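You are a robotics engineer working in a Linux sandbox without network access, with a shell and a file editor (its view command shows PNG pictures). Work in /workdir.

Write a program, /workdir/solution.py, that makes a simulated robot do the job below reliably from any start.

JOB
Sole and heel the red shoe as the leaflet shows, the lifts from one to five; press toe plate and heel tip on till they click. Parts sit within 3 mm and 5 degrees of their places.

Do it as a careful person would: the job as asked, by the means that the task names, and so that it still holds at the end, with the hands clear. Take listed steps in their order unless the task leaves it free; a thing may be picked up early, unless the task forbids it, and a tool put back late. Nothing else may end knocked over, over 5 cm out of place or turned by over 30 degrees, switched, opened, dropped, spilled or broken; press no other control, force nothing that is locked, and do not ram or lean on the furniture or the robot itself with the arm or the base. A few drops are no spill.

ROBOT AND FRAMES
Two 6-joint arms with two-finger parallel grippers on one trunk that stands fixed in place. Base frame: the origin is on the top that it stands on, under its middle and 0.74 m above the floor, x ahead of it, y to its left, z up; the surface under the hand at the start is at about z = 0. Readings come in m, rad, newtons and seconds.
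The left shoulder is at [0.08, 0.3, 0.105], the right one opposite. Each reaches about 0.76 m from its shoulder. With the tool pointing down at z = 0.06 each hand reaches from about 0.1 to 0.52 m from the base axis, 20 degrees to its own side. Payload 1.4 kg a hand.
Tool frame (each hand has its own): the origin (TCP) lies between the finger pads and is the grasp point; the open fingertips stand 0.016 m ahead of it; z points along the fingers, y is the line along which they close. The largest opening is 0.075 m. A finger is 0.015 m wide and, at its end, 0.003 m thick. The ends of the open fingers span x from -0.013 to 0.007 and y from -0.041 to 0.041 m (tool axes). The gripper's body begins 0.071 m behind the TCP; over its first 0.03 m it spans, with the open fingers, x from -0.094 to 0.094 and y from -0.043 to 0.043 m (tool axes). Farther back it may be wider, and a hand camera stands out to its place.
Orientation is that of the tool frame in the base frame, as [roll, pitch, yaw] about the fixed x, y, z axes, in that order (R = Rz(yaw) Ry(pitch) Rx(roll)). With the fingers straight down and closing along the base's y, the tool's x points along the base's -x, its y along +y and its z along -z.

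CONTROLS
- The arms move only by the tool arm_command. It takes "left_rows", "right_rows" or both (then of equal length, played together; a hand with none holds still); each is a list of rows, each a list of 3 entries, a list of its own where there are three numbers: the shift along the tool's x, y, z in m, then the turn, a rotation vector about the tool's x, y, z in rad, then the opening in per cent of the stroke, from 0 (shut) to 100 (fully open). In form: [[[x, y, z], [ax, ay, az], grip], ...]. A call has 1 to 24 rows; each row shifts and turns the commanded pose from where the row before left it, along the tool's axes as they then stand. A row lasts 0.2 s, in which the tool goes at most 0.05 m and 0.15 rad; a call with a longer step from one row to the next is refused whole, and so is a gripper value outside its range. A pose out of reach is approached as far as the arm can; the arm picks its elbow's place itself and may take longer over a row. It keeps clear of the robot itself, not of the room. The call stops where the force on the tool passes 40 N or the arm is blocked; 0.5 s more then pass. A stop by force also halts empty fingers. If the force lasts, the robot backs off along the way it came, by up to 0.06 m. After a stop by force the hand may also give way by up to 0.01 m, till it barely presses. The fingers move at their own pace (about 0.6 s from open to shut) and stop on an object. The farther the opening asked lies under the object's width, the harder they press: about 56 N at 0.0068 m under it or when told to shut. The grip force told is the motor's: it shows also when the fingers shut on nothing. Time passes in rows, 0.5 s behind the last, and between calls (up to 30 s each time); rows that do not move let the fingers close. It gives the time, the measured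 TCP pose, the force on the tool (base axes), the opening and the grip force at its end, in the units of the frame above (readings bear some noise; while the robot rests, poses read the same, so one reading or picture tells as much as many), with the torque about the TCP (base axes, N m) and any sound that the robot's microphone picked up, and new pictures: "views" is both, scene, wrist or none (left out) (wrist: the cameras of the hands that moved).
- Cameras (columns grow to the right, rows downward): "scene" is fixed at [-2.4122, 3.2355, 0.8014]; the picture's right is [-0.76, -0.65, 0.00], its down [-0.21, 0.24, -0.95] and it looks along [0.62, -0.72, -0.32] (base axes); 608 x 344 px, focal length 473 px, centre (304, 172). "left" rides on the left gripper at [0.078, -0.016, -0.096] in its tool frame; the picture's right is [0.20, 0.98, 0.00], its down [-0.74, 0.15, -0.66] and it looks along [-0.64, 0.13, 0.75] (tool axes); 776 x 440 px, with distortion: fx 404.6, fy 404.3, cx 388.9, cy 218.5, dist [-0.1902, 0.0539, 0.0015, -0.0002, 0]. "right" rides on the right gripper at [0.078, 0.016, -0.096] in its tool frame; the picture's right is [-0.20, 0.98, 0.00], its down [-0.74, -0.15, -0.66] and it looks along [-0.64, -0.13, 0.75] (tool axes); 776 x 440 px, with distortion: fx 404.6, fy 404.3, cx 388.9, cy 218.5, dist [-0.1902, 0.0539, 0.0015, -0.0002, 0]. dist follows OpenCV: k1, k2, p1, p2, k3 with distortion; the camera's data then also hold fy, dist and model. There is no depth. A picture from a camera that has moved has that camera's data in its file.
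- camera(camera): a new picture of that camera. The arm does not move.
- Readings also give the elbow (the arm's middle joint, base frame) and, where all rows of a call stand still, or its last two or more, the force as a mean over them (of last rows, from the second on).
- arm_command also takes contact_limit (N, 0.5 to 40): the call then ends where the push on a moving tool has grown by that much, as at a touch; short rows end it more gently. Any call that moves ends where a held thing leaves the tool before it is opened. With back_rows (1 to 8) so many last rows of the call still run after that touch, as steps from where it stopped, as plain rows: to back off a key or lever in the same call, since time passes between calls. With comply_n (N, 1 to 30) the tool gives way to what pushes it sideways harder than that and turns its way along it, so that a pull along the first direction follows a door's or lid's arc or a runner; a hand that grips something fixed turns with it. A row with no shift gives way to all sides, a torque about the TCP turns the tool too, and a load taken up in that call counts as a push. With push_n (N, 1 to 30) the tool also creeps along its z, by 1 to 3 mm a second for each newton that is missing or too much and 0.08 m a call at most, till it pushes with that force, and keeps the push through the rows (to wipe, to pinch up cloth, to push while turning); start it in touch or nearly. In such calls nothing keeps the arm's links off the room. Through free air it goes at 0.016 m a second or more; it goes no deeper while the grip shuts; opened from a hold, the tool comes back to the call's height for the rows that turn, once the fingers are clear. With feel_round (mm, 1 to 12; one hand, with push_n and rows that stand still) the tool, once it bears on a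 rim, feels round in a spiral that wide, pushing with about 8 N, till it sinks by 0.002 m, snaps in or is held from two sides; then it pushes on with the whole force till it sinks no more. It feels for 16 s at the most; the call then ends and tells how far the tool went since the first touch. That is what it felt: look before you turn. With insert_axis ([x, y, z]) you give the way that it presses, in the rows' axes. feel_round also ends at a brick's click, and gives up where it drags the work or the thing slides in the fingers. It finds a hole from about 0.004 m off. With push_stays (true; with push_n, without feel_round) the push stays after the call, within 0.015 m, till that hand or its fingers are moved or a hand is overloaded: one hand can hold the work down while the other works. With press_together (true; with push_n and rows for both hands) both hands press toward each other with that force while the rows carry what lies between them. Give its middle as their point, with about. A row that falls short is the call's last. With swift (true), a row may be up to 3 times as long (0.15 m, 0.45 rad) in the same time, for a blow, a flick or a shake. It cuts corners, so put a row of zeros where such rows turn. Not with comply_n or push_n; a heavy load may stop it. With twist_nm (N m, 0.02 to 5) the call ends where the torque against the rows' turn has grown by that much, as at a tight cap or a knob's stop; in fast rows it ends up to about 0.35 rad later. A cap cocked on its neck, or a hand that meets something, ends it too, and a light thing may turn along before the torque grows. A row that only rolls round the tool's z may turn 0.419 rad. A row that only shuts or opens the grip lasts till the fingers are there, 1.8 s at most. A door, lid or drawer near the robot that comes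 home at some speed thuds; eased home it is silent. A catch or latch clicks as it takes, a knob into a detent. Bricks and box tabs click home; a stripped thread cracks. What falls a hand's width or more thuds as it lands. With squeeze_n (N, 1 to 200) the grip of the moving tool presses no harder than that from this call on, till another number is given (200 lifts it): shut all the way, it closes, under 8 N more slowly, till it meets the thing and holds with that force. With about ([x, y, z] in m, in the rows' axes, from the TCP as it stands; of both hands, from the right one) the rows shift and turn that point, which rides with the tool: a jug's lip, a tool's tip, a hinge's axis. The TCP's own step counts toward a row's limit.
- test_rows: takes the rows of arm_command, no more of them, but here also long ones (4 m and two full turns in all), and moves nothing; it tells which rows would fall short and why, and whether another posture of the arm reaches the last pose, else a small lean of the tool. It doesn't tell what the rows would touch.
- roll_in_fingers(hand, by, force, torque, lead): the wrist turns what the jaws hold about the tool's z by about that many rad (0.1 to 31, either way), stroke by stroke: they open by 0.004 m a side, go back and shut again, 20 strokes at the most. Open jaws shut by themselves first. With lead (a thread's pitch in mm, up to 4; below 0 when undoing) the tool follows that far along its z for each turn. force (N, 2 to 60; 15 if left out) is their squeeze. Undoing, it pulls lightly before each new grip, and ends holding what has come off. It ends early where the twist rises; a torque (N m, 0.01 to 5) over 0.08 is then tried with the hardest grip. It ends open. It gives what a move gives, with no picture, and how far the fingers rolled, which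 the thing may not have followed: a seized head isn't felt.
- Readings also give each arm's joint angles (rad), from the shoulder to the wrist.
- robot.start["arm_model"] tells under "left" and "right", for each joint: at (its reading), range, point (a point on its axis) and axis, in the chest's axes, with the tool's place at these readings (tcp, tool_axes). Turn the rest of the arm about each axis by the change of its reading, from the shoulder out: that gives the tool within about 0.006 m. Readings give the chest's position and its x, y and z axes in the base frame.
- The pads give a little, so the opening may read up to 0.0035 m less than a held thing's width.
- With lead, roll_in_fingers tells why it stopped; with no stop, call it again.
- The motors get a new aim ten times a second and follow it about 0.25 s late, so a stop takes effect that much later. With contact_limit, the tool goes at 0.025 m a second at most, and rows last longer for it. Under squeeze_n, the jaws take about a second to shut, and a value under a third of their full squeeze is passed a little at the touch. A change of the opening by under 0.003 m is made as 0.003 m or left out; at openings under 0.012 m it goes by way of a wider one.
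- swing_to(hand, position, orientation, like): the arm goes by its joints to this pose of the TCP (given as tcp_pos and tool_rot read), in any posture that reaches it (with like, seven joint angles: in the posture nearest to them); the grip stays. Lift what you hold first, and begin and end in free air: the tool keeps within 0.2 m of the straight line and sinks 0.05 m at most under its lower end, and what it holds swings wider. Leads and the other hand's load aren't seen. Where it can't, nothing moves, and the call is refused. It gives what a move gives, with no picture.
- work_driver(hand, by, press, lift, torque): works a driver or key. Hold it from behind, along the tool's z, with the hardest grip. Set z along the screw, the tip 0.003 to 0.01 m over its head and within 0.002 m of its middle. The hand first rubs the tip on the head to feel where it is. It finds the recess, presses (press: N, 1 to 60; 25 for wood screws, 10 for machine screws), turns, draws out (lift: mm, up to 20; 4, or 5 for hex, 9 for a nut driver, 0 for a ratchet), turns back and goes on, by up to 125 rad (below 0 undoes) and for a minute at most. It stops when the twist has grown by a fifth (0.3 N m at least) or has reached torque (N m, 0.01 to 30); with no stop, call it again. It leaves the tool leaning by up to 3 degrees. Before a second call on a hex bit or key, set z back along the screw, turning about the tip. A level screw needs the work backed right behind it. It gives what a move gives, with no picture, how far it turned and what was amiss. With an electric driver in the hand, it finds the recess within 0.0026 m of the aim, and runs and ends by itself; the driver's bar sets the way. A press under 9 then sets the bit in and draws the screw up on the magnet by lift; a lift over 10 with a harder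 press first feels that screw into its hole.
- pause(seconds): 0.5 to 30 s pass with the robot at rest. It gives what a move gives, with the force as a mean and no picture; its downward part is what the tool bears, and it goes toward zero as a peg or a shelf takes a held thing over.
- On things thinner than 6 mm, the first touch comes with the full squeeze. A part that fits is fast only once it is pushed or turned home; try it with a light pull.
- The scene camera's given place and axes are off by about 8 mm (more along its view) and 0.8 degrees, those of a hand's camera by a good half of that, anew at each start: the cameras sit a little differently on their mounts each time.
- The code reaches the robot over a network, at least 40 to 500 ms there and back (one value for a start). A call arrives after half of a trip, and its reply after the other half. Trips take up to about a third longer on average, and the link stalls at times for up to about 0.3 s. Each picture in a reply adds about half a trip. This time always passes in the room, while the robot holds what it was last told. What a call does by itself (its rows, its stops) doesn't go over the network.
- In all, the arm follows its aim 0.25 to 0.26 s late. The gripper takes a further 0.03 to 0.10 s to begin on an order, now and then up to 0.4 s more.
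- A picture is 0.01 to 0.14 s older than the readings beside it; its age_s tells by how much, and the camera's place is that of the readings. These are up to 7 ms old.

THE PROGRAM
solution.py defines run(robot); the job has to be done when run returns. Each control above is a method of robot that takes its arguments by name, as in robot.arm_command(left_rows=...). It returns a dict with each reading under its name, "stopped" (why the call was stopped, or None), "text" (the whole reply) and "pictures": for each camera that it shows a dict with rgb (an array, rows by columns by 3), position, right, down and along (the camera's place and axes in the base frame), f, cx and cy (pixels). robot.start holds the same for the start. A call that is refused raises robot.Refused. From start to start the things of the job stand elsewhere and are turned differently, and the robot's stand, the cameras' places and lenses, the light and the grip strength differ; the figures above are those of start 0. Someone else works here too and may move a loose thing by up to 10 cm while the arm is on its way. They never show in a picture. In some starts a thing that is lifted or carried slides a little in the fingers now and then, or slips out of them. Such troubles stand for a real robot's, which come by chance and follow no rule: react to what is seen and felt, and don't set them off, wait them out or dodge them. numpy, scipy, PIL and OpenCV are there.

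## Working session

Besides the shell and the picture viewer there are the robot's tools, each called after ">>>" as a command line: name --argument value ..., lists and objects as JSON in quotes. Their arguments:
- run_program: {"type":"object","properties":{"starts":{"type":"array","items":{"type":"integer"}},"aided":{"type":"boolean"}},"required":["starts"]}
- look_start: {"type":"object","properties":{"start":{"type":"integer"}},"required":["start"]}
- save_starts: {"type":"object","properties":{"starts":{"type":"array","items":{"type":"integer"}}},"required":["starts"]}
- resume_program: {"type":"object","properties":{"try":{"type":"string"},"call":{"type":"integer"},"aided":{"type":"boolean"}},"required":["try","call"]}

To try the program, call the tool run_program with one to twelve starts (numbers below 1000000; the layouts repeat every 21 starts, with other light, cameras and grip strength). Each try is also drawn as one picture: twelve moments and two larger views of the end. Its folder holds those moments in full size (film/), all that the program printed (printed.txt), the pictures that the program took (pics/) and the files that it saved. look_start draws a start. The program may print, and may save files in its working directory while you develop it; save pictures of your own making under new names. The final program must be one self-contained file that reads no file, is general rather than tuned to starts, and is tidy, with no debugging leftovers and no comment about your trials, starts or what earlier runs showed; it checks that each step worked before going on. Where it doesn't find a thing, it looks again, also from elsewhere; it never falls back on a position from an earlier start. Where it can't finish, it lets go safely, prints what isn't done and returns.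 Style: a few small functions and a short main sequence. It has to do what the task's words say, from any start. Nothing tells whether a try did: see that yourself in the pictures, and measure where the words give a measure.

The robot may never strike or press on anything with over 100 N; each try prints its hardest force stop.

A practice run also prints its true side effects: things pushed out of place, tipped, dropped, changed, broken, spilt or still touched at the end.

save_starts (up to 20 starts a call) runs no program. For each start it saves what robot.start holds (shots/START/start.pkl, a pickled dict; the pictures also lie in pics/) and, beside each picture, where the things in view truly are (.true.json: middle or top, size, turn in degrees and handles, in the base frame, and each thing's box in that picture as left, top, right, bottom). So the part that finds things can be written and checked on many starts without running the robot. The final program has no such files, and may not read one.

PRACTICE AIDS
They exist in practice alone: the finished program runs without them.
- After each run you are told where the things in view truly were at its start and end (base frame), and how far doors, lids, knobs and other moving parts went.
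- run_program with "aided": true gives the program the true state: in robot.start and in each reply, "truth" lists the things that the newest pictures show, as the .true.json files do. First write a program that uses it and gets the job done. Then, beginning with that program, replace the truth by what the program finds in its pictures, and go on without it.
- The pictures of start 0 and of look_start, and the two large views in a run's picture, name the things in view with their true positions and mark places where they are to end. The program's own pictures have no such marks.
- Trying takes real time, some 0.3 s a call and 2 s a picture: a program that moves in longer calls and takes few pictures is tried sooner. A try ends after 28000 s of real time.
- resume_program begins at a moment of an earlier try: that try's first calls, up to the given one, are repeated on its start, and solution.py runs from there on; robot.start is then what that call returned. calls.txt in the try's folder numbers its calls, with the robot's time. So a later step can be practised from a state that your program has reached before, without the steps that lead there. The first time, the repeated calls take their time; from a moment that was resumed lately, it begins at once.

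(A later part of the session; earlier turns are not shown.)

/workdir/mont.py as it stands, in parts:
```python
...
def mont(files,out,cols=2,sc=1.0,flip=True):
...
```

```bash
cd /workdir && cat feas.py mba.py mont.py show.py; ls runs/007_start3 runs/007_start3/pics | head -40; cat runs/007_start3/calls.txt | head -20
```

```text
from mba import *
from kin import Kin
import json,glob
D,P=pickle.load(open('tmp/mba.pkl','rb'));S=build(P);st=D['runs/005_start3']['st']
K={h:Kin(st['arm_model'][h],np.array([0,0,.105])) for h in ('left','right')}
LAY=[]
for i in range(20):
    T={}
    for f in glob.glob(f'shots/{i}/pics/*.true.json'):
        for x in json.load(open(f))['things']:
            if tname(x): T[tname(x)]=truth_pose(x,S)
    LAY.append(T)
for n in S:
    if n=='shoe': continue
    b='boardR' if n[:3] in('lif','tip') else 'boardL'
    if 'board' in n: continue
    R=np.array([log(inv(T[b])@T[n]) for T in LAY if n in T]);m=np.median(R,0)
    if __name__=='__main__': print(n,len(R),m*1e3,R.std(0)*1e3)
    for T in LAY: T.setdefault(n,T[b]@exp(m))
SHOE=level([.3414,.2072,.1187],-90*DEG)
def grasp(c,yaw,pitch):
    """c: point at the bottom face; yaw relative to part"""
    T=level(np.array(c)*MM,yaw*DEG)@pose(turn=(0,pitch*DEG,0))@np.diag([-1.,1,-1,1]);return T@pose([-.0016,0,-.016])
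def margins(h,T):
    q=K[h].ik(T[:3,3],T[:3,:3])
    return np.full(6,-9.) if q is None else np.minimum(q-K[h].range[:,0],K[h].range[:,1]-q)
up=lambda z:pose([0,0,z])
if __name__=='__main__':
  print(K['left'].range)
  for n,c,off,lift in [('sole',(52,0,4.7),(0,0,0),.045),('shank',(70,0,13.2),(0,0,-3.6),.047)]:
    for yaw,pitches in [(0,(-15,-25,-35)),(180,(5,15,25,35))]:
        for p in pitches:
            G=grasp(c,yaw,p);U=SHOE@pose(np.array(off)*MM)@G
            pk=np.array([np.minimum(margins('left',T[n]@G),margins('left',up(.05)@T[n]@G)) for T in LAY])
            print(n,yaw,p,'place',margins('left',U).round(2),margins('left',up(lift)@U).round(2),'pick min',pk.min(0).round(2),(pk.min(1)>.1).sum())
  for n,c,off,lift in [('cork',(0,0,0),(156,-4,30.5),.02),('toe',(0,0,0),(194,-8,39),.015),('lift1',(8,0,0),(0,0,5),.042)]:
    for p in (-10,-15,-20,-25,-30,-35,-40):
        G=grasp(c,90,p);U=SHOE@pose(np.array(off)*MM)@G;h='right' if n=='lift1' else 'left'
        pk=np.array([np.minimum(margins(h,T[m]@G),margins(h,up(.05)@T[m]@G)) for T in LAY for m in ([n] if h=='left' else ['lift1','lift2','lift3','lift4','lift5','tip'])])
        print(n,p,'place',margins('left',U).round(2),margins('left',up(lift)@U).round(2),'pick min',pk.min(0).round(2),(pk.min(1)>.1).sum())
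from mba0 import *
import scipy.sparse as sp, copy, os, time
USES={'welt':['shoe','sole'],'pocket':['shoe'],'groove':['shoe'],'prof':['shoe','sole','shank'],'pins':['shoe','sole','shank','toe'],'pin':['shoe'],'depth':['shoe'],'screw':['shoe'],'plate':['shoe'],'sole':['sole'],'soleo':['sole'],'shank':['shank'],'rib':['shank'],'cork':['cork'],'toe':['toe'],
 'th':['cork','toe','tip']+[f'lift{i}' for i in range(1,6)],'heel':['tip']+[f'lift{i}' for i in range(1,6)],'lifts':['tip']+[f'lift{i}' for i in range(1,6)],'boards':['boardL','boardR']}
def mount(hand):
    sg=1 if hand=='right' else -1;M=np.eye(4);M[:3,:3]=Rotation.from_matrix(np.array([[-sg*.2032,.9791,0],[-.74,-sg*.15,-.66],[-.642,-sg*.133,.755]]).T).as_matrix();M[:3,3]=[.078,sg*.016,-.096];return M
def init(runs):
    S=build(P0);D={}
    for run in runs:
        F,st=pickle.load(open(run+'/cams.pkl','rb'));Tr=truths(run);Of=pickle.load(open(run+'/found.pkl','rb'))
        F=[c for c in F if c['n']>=40]
        if '006' in run: F=[c for c in F if c['hand']=='right' and c['tag']=='R']
        ns=[n for n in Of if n in Tr and n!='tip' and not('006' in run and n=='toe')]
        A=np.array([apply(Of[n],mid(S[n])) for n in ns]);B=np.array([apply(truth_pose(Tr[n],S),mid(S[n])) for n in ns])
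        def res(x): return np.r_[(apply(exp(x),A)-B).ravel()/.001,[(heading(exp(x)@Of[n])/DEG-Tr[n]['yaw'])/.5 for n in ns],x[3:5]/.003]
        G=exp(least_squares(res,np.zeros(6),loss='soft_l1',x_scale=.01).x)
        O={n:truth_pose(x,S) for n,x in Tr.items()}
        if 'shoe' in Of: U=G@Of['shoe'];O['shoe']=level(U[:3,3],heading(U))
        for c in F: c['C']=G@camT(c);c['C0']=c['C'].copy();c.pop('mask',None)
        D[run]=dict(F=F,O=O,Tr=Tr,st=st,G=np.zeros(7))
    return D
def skew(v): return np.array([[0,-v[2],v[1]],[v[2],0,-v[0]],[-v[1],v[0],0]])
def blockers(d,c,S,n):
    Ci=inv(c['C']);B=[(FING,inv(mount(c['hand'])))]
    near={'shoe':[], 'sole':['shoe'],'boardL':['shoe','sole','shank','cork','toe'],'shank':['shoe','sole'],'cork':['shoe','sole'],'toe':['shoe','sole']}.get(n,['shoe'])
    return B+[(S[m],Ci@d['O'][m]) for m in near if m in d['O']]
FING=fingers(.075)
for i,(o,pl,co) in enumerate(FING.solids): pl[:,3]-=.003
def step(D,P,Pp,reach,free,sig,skip=()):
    S=build(P);keys=[(k,i) for k in free for i in range(P[k].size)];dS={n:[] for n in S}
    for j,(k,i) in enumerate(keys):
        for h in (1e-4,-1e-4):
            Q=dict(P);Q[k]=P[k].copy();Q[k].flat[i]+=h;B=build(Q,USES[k],False)
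            if all(len(B[n].points)==len(S[n].points) for n in B): break
        else: continue
        for n in B: dS[n].append((j,np.c_[B[n].points-S[n].points,B[n].radii-S[n].radii]/h))
    N=len(keys);idx={}
    for r,d in D.items():
        idx[r]=N;N+=7
        for n in d['O']: idx[r,n]=N;N+=4
        for i in range(len(d['F'])): idx[r,i]=N;N+=6
    H=np.zeros((N,N));g=np.zeros(N);stat={}
    def add(cols,J,r,w=1):
        Jw=J.T*w;H[np.ix_(cols,cols)]+=Jw@J;g[cols]+=Jw@r
    for r,d in D.items():
        for i,c in enumerate(d['F']):
            v=View(c);Ci=inv(c['C'])
            for n,U in d['O'].items():
                if n in skip: continue
                T=Ci@U
                if norm(apply(T,mid(S[n])))>.36: continue
                k,p,nn=v.edges(S[n],T,blockers(d,c,S,n))
                if len(k)<12: continue
                X=apply(T,p);off,firm=v.measure(project(X),nn,reach)
                w=firm/(1+(off/(.25*reach))**2)**1.5*.5
                stat.setdefault(n,[]).append(firm*np.exp(-(off/1.2)**2))
                pc=FOCAL/X[:,2:]*np.c_[nn,-(nn*X[:,:2]).sum(1)/X[:,2]];po=pc@T[:3,:3]
                J=[-pc,-np.cross(X,pc),po,np.cross(p,po)[:,2:]];cols=[*range(idx[r,i],idx[r,i]+6),*range(idx[r,n],idx[r,n]+4)]
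                if dS[n]:
                    side=(p-S[n].points[k])/np.where(S[n].radii[k]==0,1,S[n].radii[k])[:,None]
                    pe=np.c_[po,(po*side).sum(1)]
                    J.append(np.array([(dd[k]*pe).sum(1) for _,dd in dS[n]]).T);cols+=[j for j,_ in dS[n]]
                add(cols,np.hstack(J),off,w)
            def f(x):
                G=d['G']+x[6:];C=exp(G[:6])@c['C0'];C[:3,3]*=1+G[6];return log(inv(C)@c['C']@exp(x[:6]))/np.r_[[.0003]*3,[.0012]*3]
            r0=f(np.zeros(13));add([*range(idx[r,i],idx[r,i]+6),*range(idx[r],idx[r]+7)],np.array([(f(e*1e-6)-r0)/1e-6 for e in np.eye(13)]).T,-r0,1/(1+(r0**2).sum()/20))
        add(list(range(idx[r],idx[r]+7)),np.eye(7)*20,-d['G']*20)
        for n,U in d['O'].items():
            cols=list(range(idx[r,n],idx[r,n]+4))
            if n in d['Tr']:
                e=log(inv(U)@truth_pose(d['Tr'][n],S))[[0,1,2,5]];s=np.array([.0004,.0004,.0001,.006]);add(cols,np.diag(1/s),e/s)
            else: add(cols,np.eye(4)*100,np.zeros(4))
    for j,(k,i) in enumerate(keys):
        s=np.broadcast_to(sig.get(k,1.),P[k].shape).flat[i];H[j,j]+=1/s**2;g[j]+=(Pp[k].flat[i]-P[k].flat[i])/s**2
    # polygon corners do not slide along their outline
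    for k in ('welt','pocket','cork','toe','soleo'):
        if k in free:
            j0=keys.index((k,0));t=unit(np.roll(P[k],-1,0)-np.roll(P[k],1,0))
            for i in range(len(t)): add([j0+2*i,j0+2*i+1],t[i][None]*5,np.zeros(1))
    x=np.linalg.solve(H,g);P={k:v.copy() for k,v in P.items()}
    for j,(k,i) in enumerate(keys): P[k].flat[i]+=x[j]
    for r,d in D.items():
        d['G']=d['G']+x[idx[r]:idx[r]+7]
        for n in d['O']: y=x[idx[r,n]:idx[r,n]+4];d['O'][n]=d['O'][n]@level(y[:3],y[3])
        for i,c in enumerate(d['F']): c['C']=c['C']@exp(x[idx[r,i]:idx[r,i]+6])
    print(reach,{n:round(float(np.concatenate(s).mean()),2) for n,s in stat.items()},flush=True)
    return P
if __name__=='__main__':
    D=init(['runs/005_start3','runs/005_start12','runs/005_start8','runs/006_start12','runs/004_start0']);P=P0
    for reach in (7,5,4,3): P=step(D,P,P0,reach,[],{})
    pickle.dump((D,P),open('tmp/mba.pkl','wb'))
    for r,d in D.items(): print(r,d['G'],log(d['O']['shoe']) if 'shoe' in d['O'] else '')
import sys,cv2,numpy as np,glob
def mont(files,out,cols=2,sc=1.0,flip=True):
    ims=[]
    for f in files:
        im=cv2.imread(f) if isinstance(f,str) else f
        if flip: im=im[::-1,::-1].copy()
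        if sc!=1: im=cv2.resize(im,None,fx=sc,fy=sc,interpolation=cv2.INTER_AREA if sc<1 else cv2.INTER_CUBIC)
        if isinstance(f,str): cv2.putText(im,f.split('/')[-1][:-4],(4,14),0,0.5,(0,255,255),1)
        ims.append(im)
    H=max(i.shape[0] for i in ims);W=max(i.shape[1] for i in ims)
    ims=[np.pad(i,((0,H-i.shape[0]),(0,W-i.shape[1]),(0,0))) for i in ims]
    while len(ims)%cols: ims.append(np.zeros_like(ims[0]))
    cv2.imwrite(out,np.vstack([np.hstack(ims[i:i+cols]) for i in range(0,len(ims),cols)]))
if __name__=='__main__':
    mont(sys.argv[3:],'tmp/m.png',int(sys.argv[1]),float(sys.argv[2]))
from mba import *
from mont import mont
def show(D,P,n,count=8,size=(480,360),out='tmp/m.png',cols=4,centre=None,ext=None,plain=False,skip=0):
    S=build(P);L=[]
    for r,d in D.items():
        if n not in d['O']: continue
        for i,c in enumerate(d['F']):
            T=inv(c['C'])@d['O'][n];m=apply(T,mid(S[n]) if centre is None else np.array(centre)*MM);uv=project(m)
            if m[2]>.04 and 70<uv[0]<890 and 60<uv[1]<480: L.append((m[2],r,i))
    ims=[]
    for z,r,i in sorted(L):
        d=D[r];c=d['F'][i];v=View(c);T=inv(c['C'])@d['O'][n];B=blockers(d,c,S,n);k,p,_=v.edges(S[n],T,B)
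        if centre is not None:
            near=norm(S[n].points-np.array(centre)*MM,axis=1)<ext*MM
            if near[k].sum()<.4*near.sum() or near[k].sum()<3: continue
            p=p[near[k]]
        elif len(k)<.45*len(S[n].points): continue
        if skip: skip-=1;continue
        uv=project(apply(T,p));a,b=uv.min(0)-10,uv.max(0)+10;sc=min(np.array(size)/(b-a));a=np.maximum(a,0).astype(int);b=b.astype(int)
        im=draw(v,[] if plain else [(S[n],T,B)],sc,(*a,*b))[:size[1],:size[0]];ims.append(im)
        if len(ims)==count: break
    mont(ims,out,cols)
if __name__=='__main__':
    D,P=pickle.load(open('tmp/mba.pkl','rb'));eval(sys.argv[1])
runs/007_start3:
calls.txt
film
film.png
pics
printed.txt
rec.pkl
solution.py

runs/007_start3/pics:
000_left.json
000_left.png
000_right.json
000_right.png
000_scene.json
000_scene.png
1 1.9 s arm_command
2 2.9 s arm_command
3 3.7 s arm_command
4 4.7 s arm_command
5 5.7 s arm_command
6 6.5 s arm_command
7 7.3 s arm_command
8 8.1 s arm_command
9 8.9 s arm_command
10 9.7 s arm_command
11 10.5 s arm_command
12 11.4 s arm_command
13 12.2 s arm_command
14 13.0 s arm_command
15 13.8 s arm_command
16 14.6 s arm_command
17 15.5 s arm_command
18 16.3 s arm_command
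19 17.1 s arm_command
20 17.9 s arm_command
```

View /workdir/start0/pics/000_left.png

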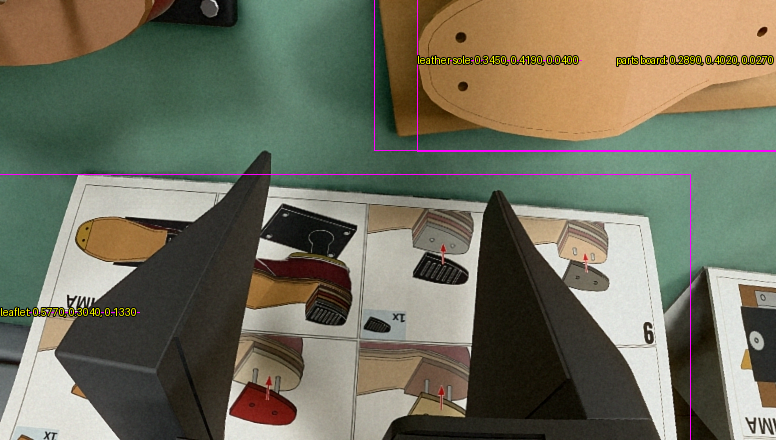

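View /workdir/start0/pics/000_scene.png

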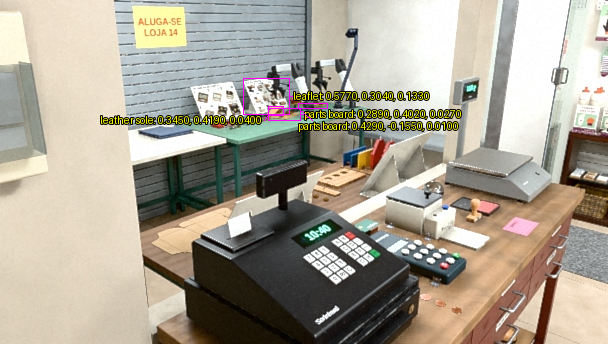

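```bash
cd /workdir && cat ex1.py; cat fing.py; cat kfit.py; cat mba0.py; ls runs/005_start3 runs/005_start3/pics | tr '\n' ' '
```

```text
def least(g, h, p, yaw, extra=0):
    for out in range(-20, 50, 3):
        P = lean(h, p, yaw, out)
        if g.kin[h].margin(*P) > 0.04: return lean(h, p, yaw, out + extra)
def run(robot):
    g = Rig(robot)
    T = {t['name'] + ('L' if t['centre'][1] > 0 else 'R'): np.array(t['centre']) for t in robot.start['truth']}
    bl, br = T['parts boardL'], T['parts boardR']
    def L(x, y, z, yaw, e=0, v='wrist'):
        P = least(g, 'left', [x, y, z], yaw, e)
        if P: g.move('L', v, left=P, still=1)
    def R(x, y, z, yaw, e=0, v='wrist'):
        P = least(g, 'right', [x, y, z], yaw, e)
        if P: g.move('R', v, right=P, still=1)
    try:
        for dx, dy, z, yaw in [(-.05, 0, .16, 0), (-.13, 0, .08, 0), (-.05, 0, .08, 0), (0.04, 0, .07, 10), (0, -.05, .10, 50), (.08, -.04, .07, 90), (-.06, -.04, .07, 90), (0, -.06, .07, 80), (0, .02, .1, -40), (.07, .02, .07, -60), (-.05, -.03, .16, 60)]:
            R(max(br[0] + dx, .17), br[1] + dy, z, yaw)
        R(.2, -.25, .1, 0, v='none')
        L(.2, .3, .16, 0, v='none')
        L(.15, .15, .10, -60, v='none')
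        for o in (100, 70, 40, 15, 0, 100):
            g.grip = {'left': o, 'right': o}
            g.move('F', 'wrist', still=4, left=g.cmd['left'], right=g.cmd['right'])
        for yaw in (-90, -45, 0, 35):
            g.move('V', 'wrist', still=1, left=(np.array([.19, .12, .06]), rot(yaw)), right=(np.array([.19, -.02, .09]), rot(90, -40)))
        g.grip['left'] = 0
        for yaw in (35, 0, -90):
            g.move('V', 'wrist', still=4, left=(np.array([.19, .10, .06]), rot(yaw)), right=(np.array([.19, -.0, .07]), rot(90, -40)))
    finally:
        dump()
from mba import *
from mont import mont
V0=np.array([(7,2.7,16),(7,7.2,-11),(7,25,-52),(7,0,16),(-2.7,0,16),(-12,.8,0),(-40,2.6,-37)],float)
def fshape(V,width):
    s=Shape()
    for sg in (1,-1):
        W=(V+[0,width*500,0])*[1,sg,1]
        for a,b,n,t in [(0,1,24,1),(1,2,30,.8),(3,4,7,1),(4,5,14,1),(5,6,20,1),(3,0,3,1)]:
            A,B=W[a]*MM,(W[a]+t*(W[b]-W[a]))*MM;s.points=np.r_[s.points,A+(np.arange(n)[:,None]+.5)/n*(B-A)];s.tangents=np.r_[s.tangents,[unit(B-A)]*n]
    n=len(s.points);s.walls=np.zeros((n,3));s.radii=np.zeros(n);s.owners=np.zeros(n,int);return s
def vis(s,T,width):
    eye=inv(T)[:3,3];n=len(s.points)//2;sg=np.repeat([1,-1],n);inner=np.tile(np.r_[np.zeros(54),np.ones(41),np.zeros(3)],2)>0
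    return ~inner|((width>.025)&(sg*eye[1]<width/2-.006))
if __name__=='__main__':
    L=pickle.load(open('runs/006_start12/log.pkl','rb'));G=[]
    for h in ('left','right'): G.append([h,[(View(r['pictures'][h]),r[h+'_grip_width']) for t,r in L if t=='F']])
    for i in range(20):
        st=pickle.load(open(f'shots/{i}/start.pkl','rb'))
        for h in ('left','right'): G.append([h,[(View(st['pictures'][h]),st[h+'_grip_width'])]])
    V=V0.copy();Ts=[]
    for h,vs in G:
        v,w=vs[0];f=v.search(fshape(V,w),inv(mount(h)),[.012]*3+[0]*3,[.006]*3+[.004]*3)[0];Ts.append(f.pose);v.maps={}
    for reach in (10,8,6,5,4,3,3,2,2,2,2):
        N=V.size+6*len(G);H=np.zeros((N,N));g=np.zeros(N);sup=[]
        for j,(h,vs) in enumerate(G):
            T=Ts[j]
            for v,w in vs:
                s=fshape(V,w);dV=[(fshape(V+1e-3*e.reshape(V.shape),w).points-s.points)/1e-3 for e in np.eye(V.size)]
                k,p,nn=v.edges(s,T);m=vis(s,T,w)[k];k,p,nn=k[m],p[m],nn[m];X=apply(T,p);off,firm=v.measure(project(X),nn,reach);wt=firm/(1+(off/(.3*reach))**2)*(1 if j<2 else .3)
                po=FOCAL/X[:,2:]*np.c_[nn,-(nn*X[:,:2]).sum(1)/X[:,2]]@T[:3,:3];sup.append((firm*np.exp(-(off/1.2)**2)).mean())
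                J=np.c_[np.array([(d[k]*po).sum(1) for d in dV]).T,po,np.cross(p,po)];c=[*range(V.size),*range(V.size+6*j,V.size+6*j+6)]
                H[np.ix_(c,c)]+=J.T*wt@J;g[c]+=J.T@(wt*off)
            f=lambda x:log(inv(mount(h))@inv(T@exp(x)))/np.r_[[.003]*3,[.005]*3]
            r0=f(np.zeros(6));J=np.array([(f(e*1e-6)-r0)/1e-6 for e in np.eye(6)]).T;c=list(range(V.size+6*j,V.size+6*j+6));H[np.ix_(c,c)]+=J.T@J;g[c]-=J.T@r0
        sv=np.full(V.shape,5.);sv[5,2]=sv[6,2]=sv[2,2]=.01;sv=sv.ravel()
        H[range(V.size),range(V.size)]+=1/sv**2;g[:V.size]+=(V0-V).ravel()/sv**2
        for a,b,ax in [(0,3,0),(0,3,2),(3,4,1)]:
            e=np.zeros(N);e[3*a+ax]=20;e[3*b+ax]=-20;H+=np.outer(e,e);g-=e*20*(V[a,ax]-V[b,ax])
        x=np.linalg.solve(H,g);V+=x[:V.size].reshape(V.shape);Ts=[T@exp(x[V.size+6*j:][:6]) for j,T in enumerate(Ts)]
        print(reach,np.mean(sup[:12]).round(2),np.mean(sup[12:]).round(2))
    print(V);E=np.array([np.r_[(inv(T)[:3,3]-mount(h)[:3,3])*1e3,log(inv(mount(h))@inv(T))[3:]/DEG] for T,(h,_) in zip(Ts,G)]);print(E[:2],E.mean(0),E.std(0),np.array(sup[12:]).round(2))
    ims=[draw(G[j][1][i][0],[(fshape(V,G[j][1][i][1]),Ts[j])],1.5,(160,180,800,540)) for j,i in [(0,0),(0,2),(1,1),(5,0)]];mont(ims,'tmp/m.png',2)
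    pickle.dump(V,open('tmp/V.pkl','wb'))
from fing import *
from kin import Kin
from fitkin import torque
D,P=pickle.load(open('tmp/mba.pkl','rb'));V=pickle.load(open('tmp/V.pkl','rb'))+[.4,0,1.8]
def T4(p,R): T=np.eye(4);T[:3,:3]=R;T[:3,3]=p;return T
sets=[]
for r,d in D.items():
    allF,_=pickle.load(open(r+'/cams.pkl','rb'))
    for h in ('left','right'):
        K=Kin(d['st']['arm_model'][h],np.array([0,0,.105]));F=[c for c in d['F'] if c['hand']==h]
        if len(F)<7: continue
        prev=None;dirs={}
        for t,rr in pickle.load(open(r+'/log.pkl','rb')):
            q=np.array(rr[h+'_joint angles'])[[0,1,3,4,5,6]]
            if prev is None: dd=np.zeros(6)
            else: dd=np.clip(dd+(q-prev)/.01,-1,1)
            prev=q;dirs[tuple(q)]=dd
        for c in F: c['dir']=dirs[tuple(c['q'])];c['tau']=torque(K,c['q'])
        v=View(d['st']['pictures'][h]);f=v.search(fshape(V,.075),inv(mount(h)),[.012]*3+[0]*3,[.006]*3+[.006]*3)[0]
        sets.append((r,h,K,F,inv(f.pose)))
comp0=np.radians([0,.04,.03,.7,.8,.3]);back0=np.radians([-.08,-.045,-.01,-.02,-.08,-.05])
def pred(K,c,x):
    p0,R0=K.fk(c['q']);p,R=K.fk(c['q']+x[:6]+(comp0+x[18:24])*c['tau']+(back0+x[24:30])*c['dir'])
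    return exp(x[12:18])@T4(p,R)@inv(T4(p0,R0))@toolT(c)
if __name__=='__main__':
  for base,fix in [(1e-6,0),(.02,0),(.02,1)]:
    print('base',base,'mount from fingers',fix)
    for r,h,K,F,Mf in sets:
        def raw(x): return np.array([log(inv(c['C'])@pred(K,c,x)@Mf@exp(x[6:12])) for c in F])
        def res(x): return np.r_[(raw(x)/np.r_[[.0004]*3,[.0015]*3]).ravel(),x[:6]/.05,x[6:12]/(np.r_[[.0005]*3,[.003]*3] if fix else .02),x[12:18]/base,x[18:24]/(.3*comp0+1e-4),x[24:30]/.001]
        s=least_squares(res,np.zeros(30),x_scale=.01,loss='soft_l1');x=s.x
        print(r[5:],h,len(F),'rms',(raw(x).std(0)*np.r_[[1e3]*3,[57.3]*3]).round(2),'off',(x[:6]/DEG).round(2),'M',(x[6:9]*1e3).round(1),(x[9:12]/DEG).round(2),'B',(x[12:15]*1e3).round(1),(x[15:18]/DEG).round(2))
        if fix: print('      comp',((comp0+x[18:24])/DEG).round(3),'back',((back0+x[24:])/DEG).round(3))
"""first stage: place SfM cameras in the truth frame, find all things"""
from models import *
import sys
def camT(c):
    T=np.eye(4);T[:3,:3]=Rotation.from_matrix(np.array([c['right'],c['down'],c['along']]).T).as_matrix();T[:3,3]=c['position'];return T
def toolT(c):
    T=np.eye(4);T[:3,:3]=c['Rt'];T[:3,3]=c['tcp'];return T
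def tname(x):
    n=x['name']
    if n=='heel lift': return 'lift%d'%(1+int(np.argmin(np.abs(np.array([.05,.048,.046,.043,.041])-x['size'][1]))))
    if n=='parts board': return 'boardL' if x['size'][0]>.2 else 'boardR'
    return {'cork filler':'cork','leather sole':'sole','rubber heel tip':'tip','shank':'shank','toe plate':'toe'}.get(n)
def mid(s):
    p=s.points[~s.radii.astype(bool)];m=(p.min(0)+p.max(0))/2;return np.r_[m[:2],0]
def truth_pose(x,S):
    n=tname(x);return level([*x['centre'][:2],0 if 'board' in n else x['foot_top_z'][0]],x['yaw']*DEG)@pose(-mid(S[n]))
def truths(run):
    T={}
    for t,r in pickle.load(open(run+'/log.pkl','rb')):
        for x in r.get('truth',[]):
            if tname(x): T[tname(x)]=x
    return T
def sim(A,B):
    a,b=A.mean(0),B.mean(0);R,_=Rotation.align_vectors(B-b,A-a);R=R.as_matrix();s=((B-b)*((A-a)@R.T)).sum()/((A-a)**2).sum();return s,R,b-s*R@a
if __name__=='__main__':
  S=build(P0);g=fingers(.075)
  for run in sys.argv[1:]:
    F,st=pickle.load(open(run+'/cams.pkl','rb'));Tr=truths(run);found={}
    for c in F:
        if c['n']<40: continue
        v=View(c);C=camT(c);sg=1 if c['hand']=='right' else -1
        M=np.eye(4);M[:3,:3]=Rotation.from_matrix(np.array([[-sg*.2032,.9791,0],[-.74,-sg*.15,-.66],[-.642,-sg*.133,.755]]).T).as_matrix();M[:3,3]=[.078,sg*.016,-.096]
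        v.blockers=[(g,inv(M))]
        for n in [*Tr,'shoe']:
            if 'board' in n or n=='sole': continue
            U=truth_pose(Tr[n],S) if n!='shoe' else level([.345,.2,.118],-88*DEG)
            if len(v.edges(S[n],inv(C)@U)[0])<.35*len(S[n].points) or norm((inv(C)@U)[:3,3])>.35: continue
            f=v.search(S[n],inv(C)@U,[.035,.035,.012,0,0,.1],[.1,.1,.1,.01,.01,.2],count=6000)[0]
            if f.support>.5 and f.share>.3: found.setdefault(n,[]).append((C@f.pose,C[:3,3]))
    A=[];B=[];O={}
    for n,L in found.items():
        # intersect the sight rays
        W=np.ones(len(L));P=np.array([apply(U,mid(S[n])) for U,_ in L]);D=unit(P-np.array([e for _,e in L]));p=np.median(P,0)
        for _ in range(10):
            Ms=np.eye(3)-.98*D[:,:,None]*D[:,None];r=norm(np.einsum('nij,nj->ni',Ms,P-p),axis=1);W=1/(1+(r/.001)**2)
            p=np.linalg.solve((Ms*W[:,None,None]).sum(0),np.einsum('n,nij,nj->i',W,Ms,P))
        yaw=np.median([heading(U) for U,_ in L]);O[n]=level(p,yaw)@pose(-mid(S[n]))
        t=apply(truth_pose(Tr[n],S),mid(S[n])) if n in Tr else 0*p
        print(run,n,len(L),W.sum().round(1),(p-t)*1e3,yaw/DEG-(Tr[n]['yaw'] if n in Tr else 0))
    pickle.dump(O,open(run+'/found.pkl','wb'))
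runs/005_start3: calls.txt cams.pkl film film.png found.pkl log.pkl pics printed.txt sfm.pkl solution.py  runs/005_start3/pics: 000_left.json 000_left.png 000_right.json 000_right.png 000_scene.json 000_scene.png 002_left.json 002_left.png 003_left.json 003_left.png 005_left.json 005_left.png 006_left.json 006_left.png 007_left.json 007_left.png 008_left.json 008_left.png 010_left.json 010_left.png 011_left.json 011_left.png 012_left.json 012_left.png 014_left.json 014_left.png 015_left.json 015_left.png 016_left.json 016_left.png 018_left.json 018_left.png 019_left.json 019_left.png 020_left.json 020_left.png 022_left.json 022_left.png 023_left.json 023_left.png 024_left.json 024_left.png 025_left.json 025_left.png 027_left.json 027_left.png 028_left.json 028_left.png 029_left.json 029_left.png 030_left.json 030_left.png 032_left.json 032_left.png 033_left.json 033_left.png 034_left.json 034_left.png 036_left.json 036_left.png 037_left.json 037_left.png 039_left.json 039_left.png 042_right.json 042_right.png 043_right.json 043_right.png 044_right.json 044_right.png 046_right.json 046_right.png 047_right.json 047_right.png 048_right.json 048_right.png 050_right.json 050_right.png 051_right.json 051_right.png 053_right.json 053_right.png 054_right.json 054_right.png 056_right.json 056_right.png 057_right.json 057_right.png 058_right.json 058_right.png 060_right.json 060_right.png 061_right.json 061_right.png 
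```

```bash
cd /workdir && python -c "
from mont import mont
import glob
f=sorted(glob.glob('runs/005_start3/pics/*left.png'))
print(len(f))
mont(f[:20],'tmp/m.png',4,0.55)
"
```

```text
30
```

View /workdir/tmp/m.png

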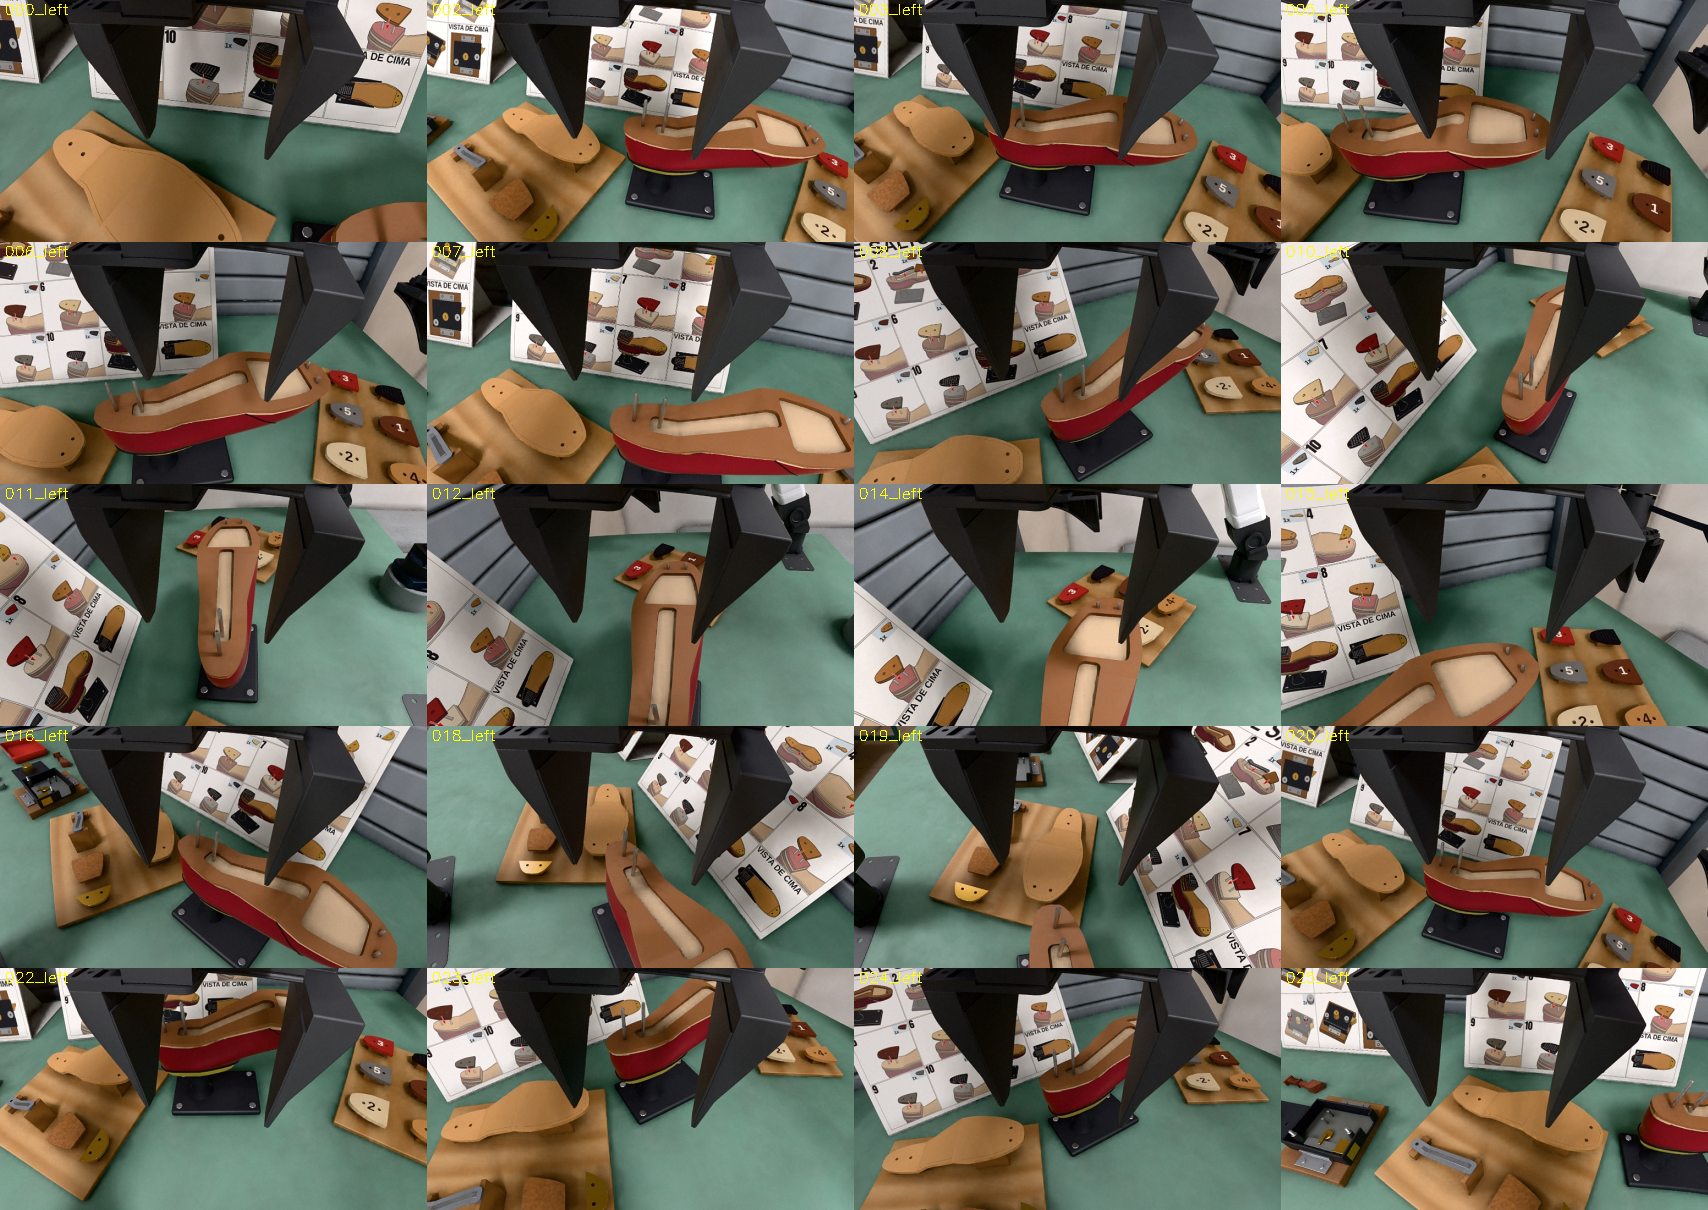

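```bash
cd /workdir && cut -c1-200 runs/007_start3/printed.txt | sed -n 1,75p
```

```text
a left err mm [1.7 1.  0.1] deg [-0.2  0.3 -0.1] F [3.2, -1.1, 1.9] None 1.9 []
a left err mm [1.4 0.  0.4] deg [-0.4 -0.  -0.5] F [-2.5, 1.2, -2.5] None 2.9 []
s [0.8, 0.0, 0.0] pos [301.3 199.8 200.3] err [ 0.5 -0.2  0.3] dq [ -5.1  -1.1   0.1  -3.6 -11.2 -13.6] F [-0.8, 0.2, 0.0] None 3.7
s [0.8, 0.0, 0.0] pos [301.6 199.9 199.5] err [-0.  -0.1 -0.5] dq [ -4.6  -1.7   3.9  -4.3 -10.4 -11. ] F [-1.8, 0.2, -0.1] None 4.7
s [0.8, 0.0, 0.0] pos [301.8 199.  199.5] err [-0.6 -1.  -0.5] dq [-0.5 -2.5  4.5 -4.  -9.9 -9. ] F [-2.8, 1.5, -2.0] None 5.7
s [0.8, 0.0, 0.0] pos [302.2 199.3 199.3] err [-1.  -0.7 -0.7] dq [-0.7 -3.3  6.  -3.2 -8.9 -7. ] F [-2.5, 1.1, -2.7] None 6.5
s [0.8, 0.0, 0.0] pos [303.4 199.6 199.1] err [-0.6 -0.4 -0.9] dq [-2.3 -2.6  6.2 -4.1 -9.1 -7.7] F [-2.7, 1.1, -2.4] None 7.3
s [-0.8, -0.0, -0.0] pos [303.3 198.7 199.6] err [ 0.1 -1.3 -0.4] dq [ 0.1  0.9  1.  -3.2 -8.4 -6.4] F [-1.4, 0.4, -1.9] None 8.1
s [-0.8, -0.0, -0.0] pos [302.3 199.1 199.4] err [-0.1 -0.9 -0.6] dq [-1.5  1.1  1.5 -2.2 -9.5 -7.8] F [3.1, -0.7, 1.7] None 8.9
s [-0.8, -0.0, -0.0] pos [302.  199.2 199.9] err [ 0.4 -0.8 -0.1] dq [-2.1  1.5 -0.8 -2.2 -8.9 -8.5] F [1.2, -0.9, 0.6] None 9.7
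s [-0.8, -0.0, -0.0] pos [300.8 199.4 199.9] err [ 0.  -0.6 -0.1] dq [-2.2 -0.2  0.7 -2.1 -8.9 -8.7] F [1.2, -0.5, 1.2] None 10.5
s [-0.8, -0.0, -0.0] pos [300.3 199.7 199.9] err [ 0.3 -0.3 -0.1] dq [ -3.7   0.4   0.2  -2.3  -9.3 -10.1] F [2.9, -0.1, 1.6] None 11.4
s [-0.8, -0.0, -0.0] pos [299.5 199.4 199.6] err [ 0.3 -0.6 -0.4] dq [-2.7  0.5  1.4 -3.5 -9.  -9.1] F [1.7, 0.0, 2.6] None 12.2
s [-0.8, -0.0, -0.0] pos [299.1 199.6 199.6] err [ 0.7 -0.4 -0.4] dq [ -4.    1.5   0.4  -3.7  -9.3 -10.4] F [3.7, -0.7, 1.6] None 13.0
s [-0.8, -0.0, -0.0] pos [298.1 200.  199.9] err [ 0.5  0.  -0.1] dq [ -5.2   0.6   0.   -2.5  -9.6 -11.5] F [3.1, -0.5, 2.0] None 13.8
s [-0.8, -0.0, -0.0] pos [298.1 200.  199.9] err [ 1.3  0.  -0.1] dq [ -6.4   3.3  -2.4  -2.9  -9.9 -12.7] F [3.7, -0.2, 1.8] None 14.6
s [-0.8, -0.0, -0.0] pos [296.4 199.7 199.3] err [ 0.4 -0.3 -0.7] dq [ -4.   -0.1   3.1  -5.   -9.8 -12.3] F [3.0, 0.5, 2.0] None 15.5
s [0.8, 0.0, 0.0] pos [296.5 199.9 199.2] err [-0.3 -0.1 -0.8] dq [ -3.6  -2.8   6.   -5.   -9.2 -10. ] F [2.0, 0.4, 0.8] None 16.3
s [0.8, 0.0, 0.0] pos [297.7 199.8 200. ] err [ 0.1 -0.2  0. ] dq [-3.3 -2.   2.1 -3.6 -8.2 -9. ] F [-1.4, 0.5, -1.5] None 17.1
s [0.8, 0.0, 0.0] pos [297.7 199.7 200.1] err [-0.7 -0.3  0.1] dq [-1.8 -4.5  3.9 -2.8 -7.8 -7.4] F [-1.9, 1.0, -2.6] None 17.9
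s [0.8, 0.0, 0.0] pos [298.7 199.6 200.1] err [-0.5 -0.4  0.1] dq [-1.7 -3.6  3.2 -2.9 -7.8 -7.4] F [-2.0, 1.2, -2.6] None 18.8
s [0.8, 0.0, 0.0] pos [300.2 199.3 201.1] err [ 0.2 -0.7  1.1] dq [-2.6 -1.2 -3.1 -0.6 -9.  -6.5] F [-2.7, 0.6, -2.4] None 19.6

s [0.0, 0.8, 0.0] pos [300.4 200.1 200.8] err [ 0.4 -0.7  0.8] dq [-2.9 -0.8 -2.3 -1.6 -8.4 -3.8] F [-1.3, -0.3, 1.6] None 20.4
s [0.0, 0.8, 0.0] pos [300.4 200.1 200.8] err [ 0.4 -1.5  0.8] dq [ 0.6  0.8 -3.8 -1.  -6.6 -0.4] F [-0.9, -0.4, 1.0] None 21.1
s [0.0, 0.8, 0.0] pos [300.5 201.3 200.7] err [ 0.5 -1.1  0.7] dq [-1.3  1.3 -3.9 -0.4 -6.9  0. ] F [-0.3, -0.4, 1.4] None 22.0
s [0.0, 0.8, 0.0] pos [300.8 202.5 200.7] err [ 0.8 -0.7  0.7] dq [-3.1  1.8 -4.3 -0.6 -7.4 -1.8] F [-0.3, -0.6, 0.0] None 22.8
s [0.0, 0.8, 0.0] pos [300.9 202.5 200.7] err [ 0.9 -1.5  0.7] dq [-0.4  3.3 -5.7 -0.4 -6.7  0.9] F [-0.4, -0.8, -0.1] None 23.6
s [-0.0, -0.8, -0.0] pos [300.5 202.1 200.3] err [ 0.5 -1.1  0.3] dq [-0.6  3.2 -4.2  0.5 -6.1 -1.2] F [0.0, 0.0, 0.7] None 24.4
s [-0.0, -0.8, -0.0] pos [300.2 201.7 200.4] err [ 0.2 -0.7  0.4] dq [-1.1  0.  -1.5 -0.9 -5.5 -1.8] F [-0.5, 0.5, -0.4] None 25.2
s [-0.0, -0.8, -0.0] pos [300.1 201.3 200.5] err [ 0.1 -0.3  0.5] dq [-2.4 -0.8 -1.1 -0.7 -6.1 -4.1] F [-1.3, 0.6, -0.9] None 26.0
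s [-0.0, -0.8, -0.0] pos [299.6 199.9 200.4] err [-0.4 -0.9  0.4] dq [ 0.5 -1.8  0.2 -1.1 -6.4 -5.2] F [-1.7, 2.1, -1.8] None 26.8
s [-0.0, -0.8, -0.0] pos [300.6 199.5 200.2] err [ 0.6 -0.5  0.2] dq [-2.4  0.7 -1.2 -2.6 -7.3 -9. ] F [-1.9, 1.4, -2.4] None 27.6
s [-0.0, -0.8, -0.0] pos [300.5 199.1 200.3] err [ 0.5 -0.1  0.3] dq [ -3.7  -0.2  -0.8  -2.2  -7.6 -10.2] F [-1.8, 1.5, -1.9] None 28.4
s [-0.0, -0.8, -0.0] pos [300.1 198.2 200.5] err [ 0.1 -0.2  0.5] dq [-3.3 -1.5 -0.4 -1.7 -8.4 -9.9] F [-1.8, 1.6, -1.3] None 29.2
s [-0.0, -0.8, -0.0] pos [300.2 197.  200.4] err [ 0.2 -0.6  0.4] dq [-2.  -0.7 -0.8 -2.1 -8.1 -8.7] F [-2.4, 2.4, -2.6] None 30.0
s [-0.0, -0.8, -0.0] pos [299.9 196.2 200.2] err [-0.1 -0.6  0.2] dq [ -2.8  -2.7   2.   -3.7 -10.1  -9.4] F [-1.2, 1.9, -1.9] None 30.8
s [-0.0, -0.8, -0.0] pos [301.  194.6 200.1] err [ 1.  -1.4  0.1] dq [-0.4  2.9 -2.8 -3.5 -7.7 -7.1] F [-3.7, 2.6, -3.8] None 31.6
s [0.0, 0.8, 0.0] pos [300.7 195.7 200.2] err [ 0.7 -1.1  0.2] dq [-1.5  3.3 -3.8 -0.9 -8.  -5.1] F [2.9, -1.4, 1.7] None 32.4
s [0.0, 0.8, 0.0] pos [301.  196.7 200.1] err [ 1.  -0.9  0.1] dq [-2.7  4.  -4.  -1.2 -7.8 -4.2] F [0.5, -1.0, 1.2] None 33.2
s [0.0, 0.8, 0.0] pos [300.1 197.9 199.2] err [ 0.1 -0.5 -0.8] dq [-2.9  2.2  1.1 -1.2 -7.5 -2. ] F [1.7, -1.6, 1.8] None 34.1
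s [0.0, 0.8, 0.0] pos [300.  197.9 199.2] err [ 0.  -1.3 -0.8] dq [ 0.1  3.1  0.3 -1.  -6.8  0.9] F [2.0, -1.7, 1.6] None 34.9
s [0.0, 0.8, 0.0] pos [300.6 199.2 199.4] err [ 0.6 -0.8 -0.6] dq [-2.3  3.8 -1.1 -1.3 -6.8 -0.5] F [0.2, -0.5, -0.2] None 35.7

s [0.0, 0.0, 0.8] pos [300.6 198.3 199.9] err [ 0.6 -1.7 -0.9] dq [ 0.2  2.4  1.6 -5.1 -7.5  0.7] F [-1.7, 1.5, -3.1] None 36.5
s [0.0, 0.0, 0.8] pos [300.5 199.  200.4] err [ 0.5 -1.  -1.2] dq [-1.6 -1.1  6.2 -8.2 -7.  -0.3] F [-0.4, 0.3, -2.6] None 37.3
s [0.0, 0.0, 0.8] pos [300.4 199.  201.8] err [ 0.4 -1.  -0.6] dq [-1.5 -0.7  3.4 -5.7 -6.9 -0.2] F [0.2, -0.8, -1.9] None 38.1
s [0.0, 0.0, 0.8] pos [300.3 199.  202.1] err [ 0.3 -1.  -1.1] dq [-1.3 -1.7  6.4 -7.7 -6.9 -0. ] F [-0.6, 1.2, -2.0] None 38.9
s [0.0, 0.0, 0.8] pos [299.8 199.1 203.3] err [-0.2 -0.9 -0.7] dq [-0.9 -3.1  6.  -6.  -7.1 -0.6] F [-0.8, 0.8, -2.8] None 39.7
s [-0.0, -0.0, -0.8] pos [299.7 199.1 203.3] err [-0.3 -0.9  0.1] dq [-0.8 -2.4  2.1 -2.7 -7.  -0.5] F [1.4, -0.4, 1.3] None 40.5
s [-0.0, -0.0, -0.8] pos [299.1 200.5 201.8] err [-0.9  0.5 -0.6] dq [-5.  -2.4  4.6 -0.1 -7.8 -3.1] F [2.9, -0.7, 1.0] None 41.3
s [-0.0, -0.0, -0.8] pos [298.9 200.1 201.7] err [-1.1  0.1  0.1] dq [-2.1 -1.   0.3  3.6 -5.8 -2.3] F [0.6, -0.4, 0.3] None 42.1
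s [-0.0, -0.0, -0.8] pos [299.1 200.4 200.6] err [-0.9  0.4 -0.2] dq [-3.4 -1.1  1.6  2.4 -5.6 -1.5] F [2.8, -1.9, 1.7] None 42.9
s [-0.0, -0.0, -0.8] pos [299.1 200.4 200.6] err [-0.9  0.4  0.6] dq [-3.4 -0.1 -2.6  5.7 -5.6 -1.5] F [2.4, -1.5, 1.8] None 43.7
s [-0.0, -0.0, -0.8] pos [299.2 200.  199.7] err [-0.8  0.   0.5] dq [-2.2  0.6 -2.9  5.1 -5.8 -2.4] F [3.0, -1.5, 2.2] None 44.5
s [-0.0, -0.0, -0.8] pos [299.2 200.3 198.2] err [-0.8  0.3 -0.2] dq [-3.2 -0.6  1.1  2.4 -5.5 -1.3] F [2.8, -1.0, 1.7] None 45.3
s [-0.0, -0.0, -0.8] pos [299.6 200.5 197.3] err [-0.4  0.5 -0.3] dq [-5.   2.1 -1.   3.6 -6.7 -2.9] F [3.0, -1.1, 1.2] None 46.1
s [-0.0, -0.0, -0.8] pos [299.6 200.1 196.2] err [-0.4  0.1 -0.6] dq [-3.6  2.3  0.   2.3 -6.9 -3.6] F [1.8, -0.7, 3.1] None 46.9
s [-0.0, -0.0, -0.8] pos [299.6 200.1 196.2] err [-0.4  0.1  0.2] dq [-3.6  3.2 -4.1  5.5 -6.9 -3.6] F [1.1, -1.1, 2.3] None 47.7
s [0.0, 0.0, 0.8] pos [299.6 200.1 196.1] err [-0.4  0.1 -0.7] dq [-3.6  2.2  0.6  1.9 -6.9 -3.6] F [2.3, -1.3, 1.9] None 48.5
s [0.0, 0.0, 0.8] pos [300.1 199.5 197.4] err [ 0.1 -0.5 -0.2] dq [-2.1  0.4  0.5 -1.6 -6.5 -2.7] F [-1.4, 1.2, -2.7] None 49.3
s [0.0, 0.0, 0.8] pos [300.5 199.7 197.9] err [ 0.5 -0.3 -0.5] dq [-2.9 -0.6  2.8 -4.8 -6.  -3.7] F [0.7, 0.3, -2.0] None 50.1
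s [0.0, 0.0, 0.8] pos [301.1 199.7 198.6] err [ 1.1 -0.3 -0.6] dq [-4.7 -0.2  3.  -7.1 -7.4 -3.4] F [-1.8, 0.0, -2.3] None 50.9
s [0.0, 0.0, 0.8] pos [300.8 199.9 199.3] err [ 0.8 -0.1 -0.7] dq [-5.  -1.7  4.8 -7.4 -7.4 -3.7] F [-1.4, 0.7, -3.0] None 51.7

z [0, 0, 0] pos [300.8 199.9 199.3] err [ 0.8 -0.1 -0.7] dq [-5.  -1.7  4.8 -7.4 -7.4 -3.7] F [-1.7, 0.8, -2.0] None 52.9
z [0, 0, 0] pos [300.8 199.9 199.4] err [ 0.8 -0.1 -0.6] dq [-5.  -1.5  4.3 -7.  -7.4 -3.7] F [-1.1, 0.1, -1.6] None 54.3
z [0, 0, 0] pos [300.9 199.9 199.4] err [ 0.9 -0.1 -0.6] dq [-5.2 -1.2  3.9 -7.  -7.5 -3.9] F [-1.0, 0.3, -0.7] None 55.5
d [0, 0, -5] pos [299.  199.3 194.4] err [-1.  -0.7 -0.6] dq [ 0.1  1.4  0.8  2.5 -6.5 -1.9] F [2.9, -1.7, 2.0] None 56.5
z [0, 0, 0] pos [299.  199.3 194.4] err [-1.  -0.7 -0.6] dq [ 0.1  1.4  0.8  2.5 -6.5 -1.9] F [1.9, -0.5, 2.2] None 57.3
d [0, 0, -5] pos [300.1 199.1 189.9] err [ 0.1 -0.9 -0.1] dq [-0.5  5.2 -4.6  3.3 -6.  -1.7] F [0.6, -1.2, 0.8] None 58.3
z [0, 0, 0] pos [300.1 199.  190. ] err [ 0.1 -1.   0. ] dq [-0.2  5.4 -5.2  3.6 -6.2 -2.3] F [0.7, -0.1, 0.7] None 59.1
d [0, 0, -5] pos [299.4 199.  185.3] err [-0.6 -1.   0.3] dq [ 0.6  4.2 -5.4  6.  -6.3 -1.5] F [2.3, -1.2, 2.4] None 60.1
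z [0, 0, 0] pos [299.4 199.1 185.3] err [-0.6 -0.9  0.3] dq [ 0.2  4.  -5.2  6.  -6.4 -1.8] F [1.9, -1.2, 1.7] None 60.9
d [0, 0, -5] pos [299.1 198.9 180.4] err [-0.9 -1.1  0.4] dq [ 1.4  3.4 -5.   6.5 -6.2 -0.7] F [1.7, -0.3, 2.3] None 61.9
```

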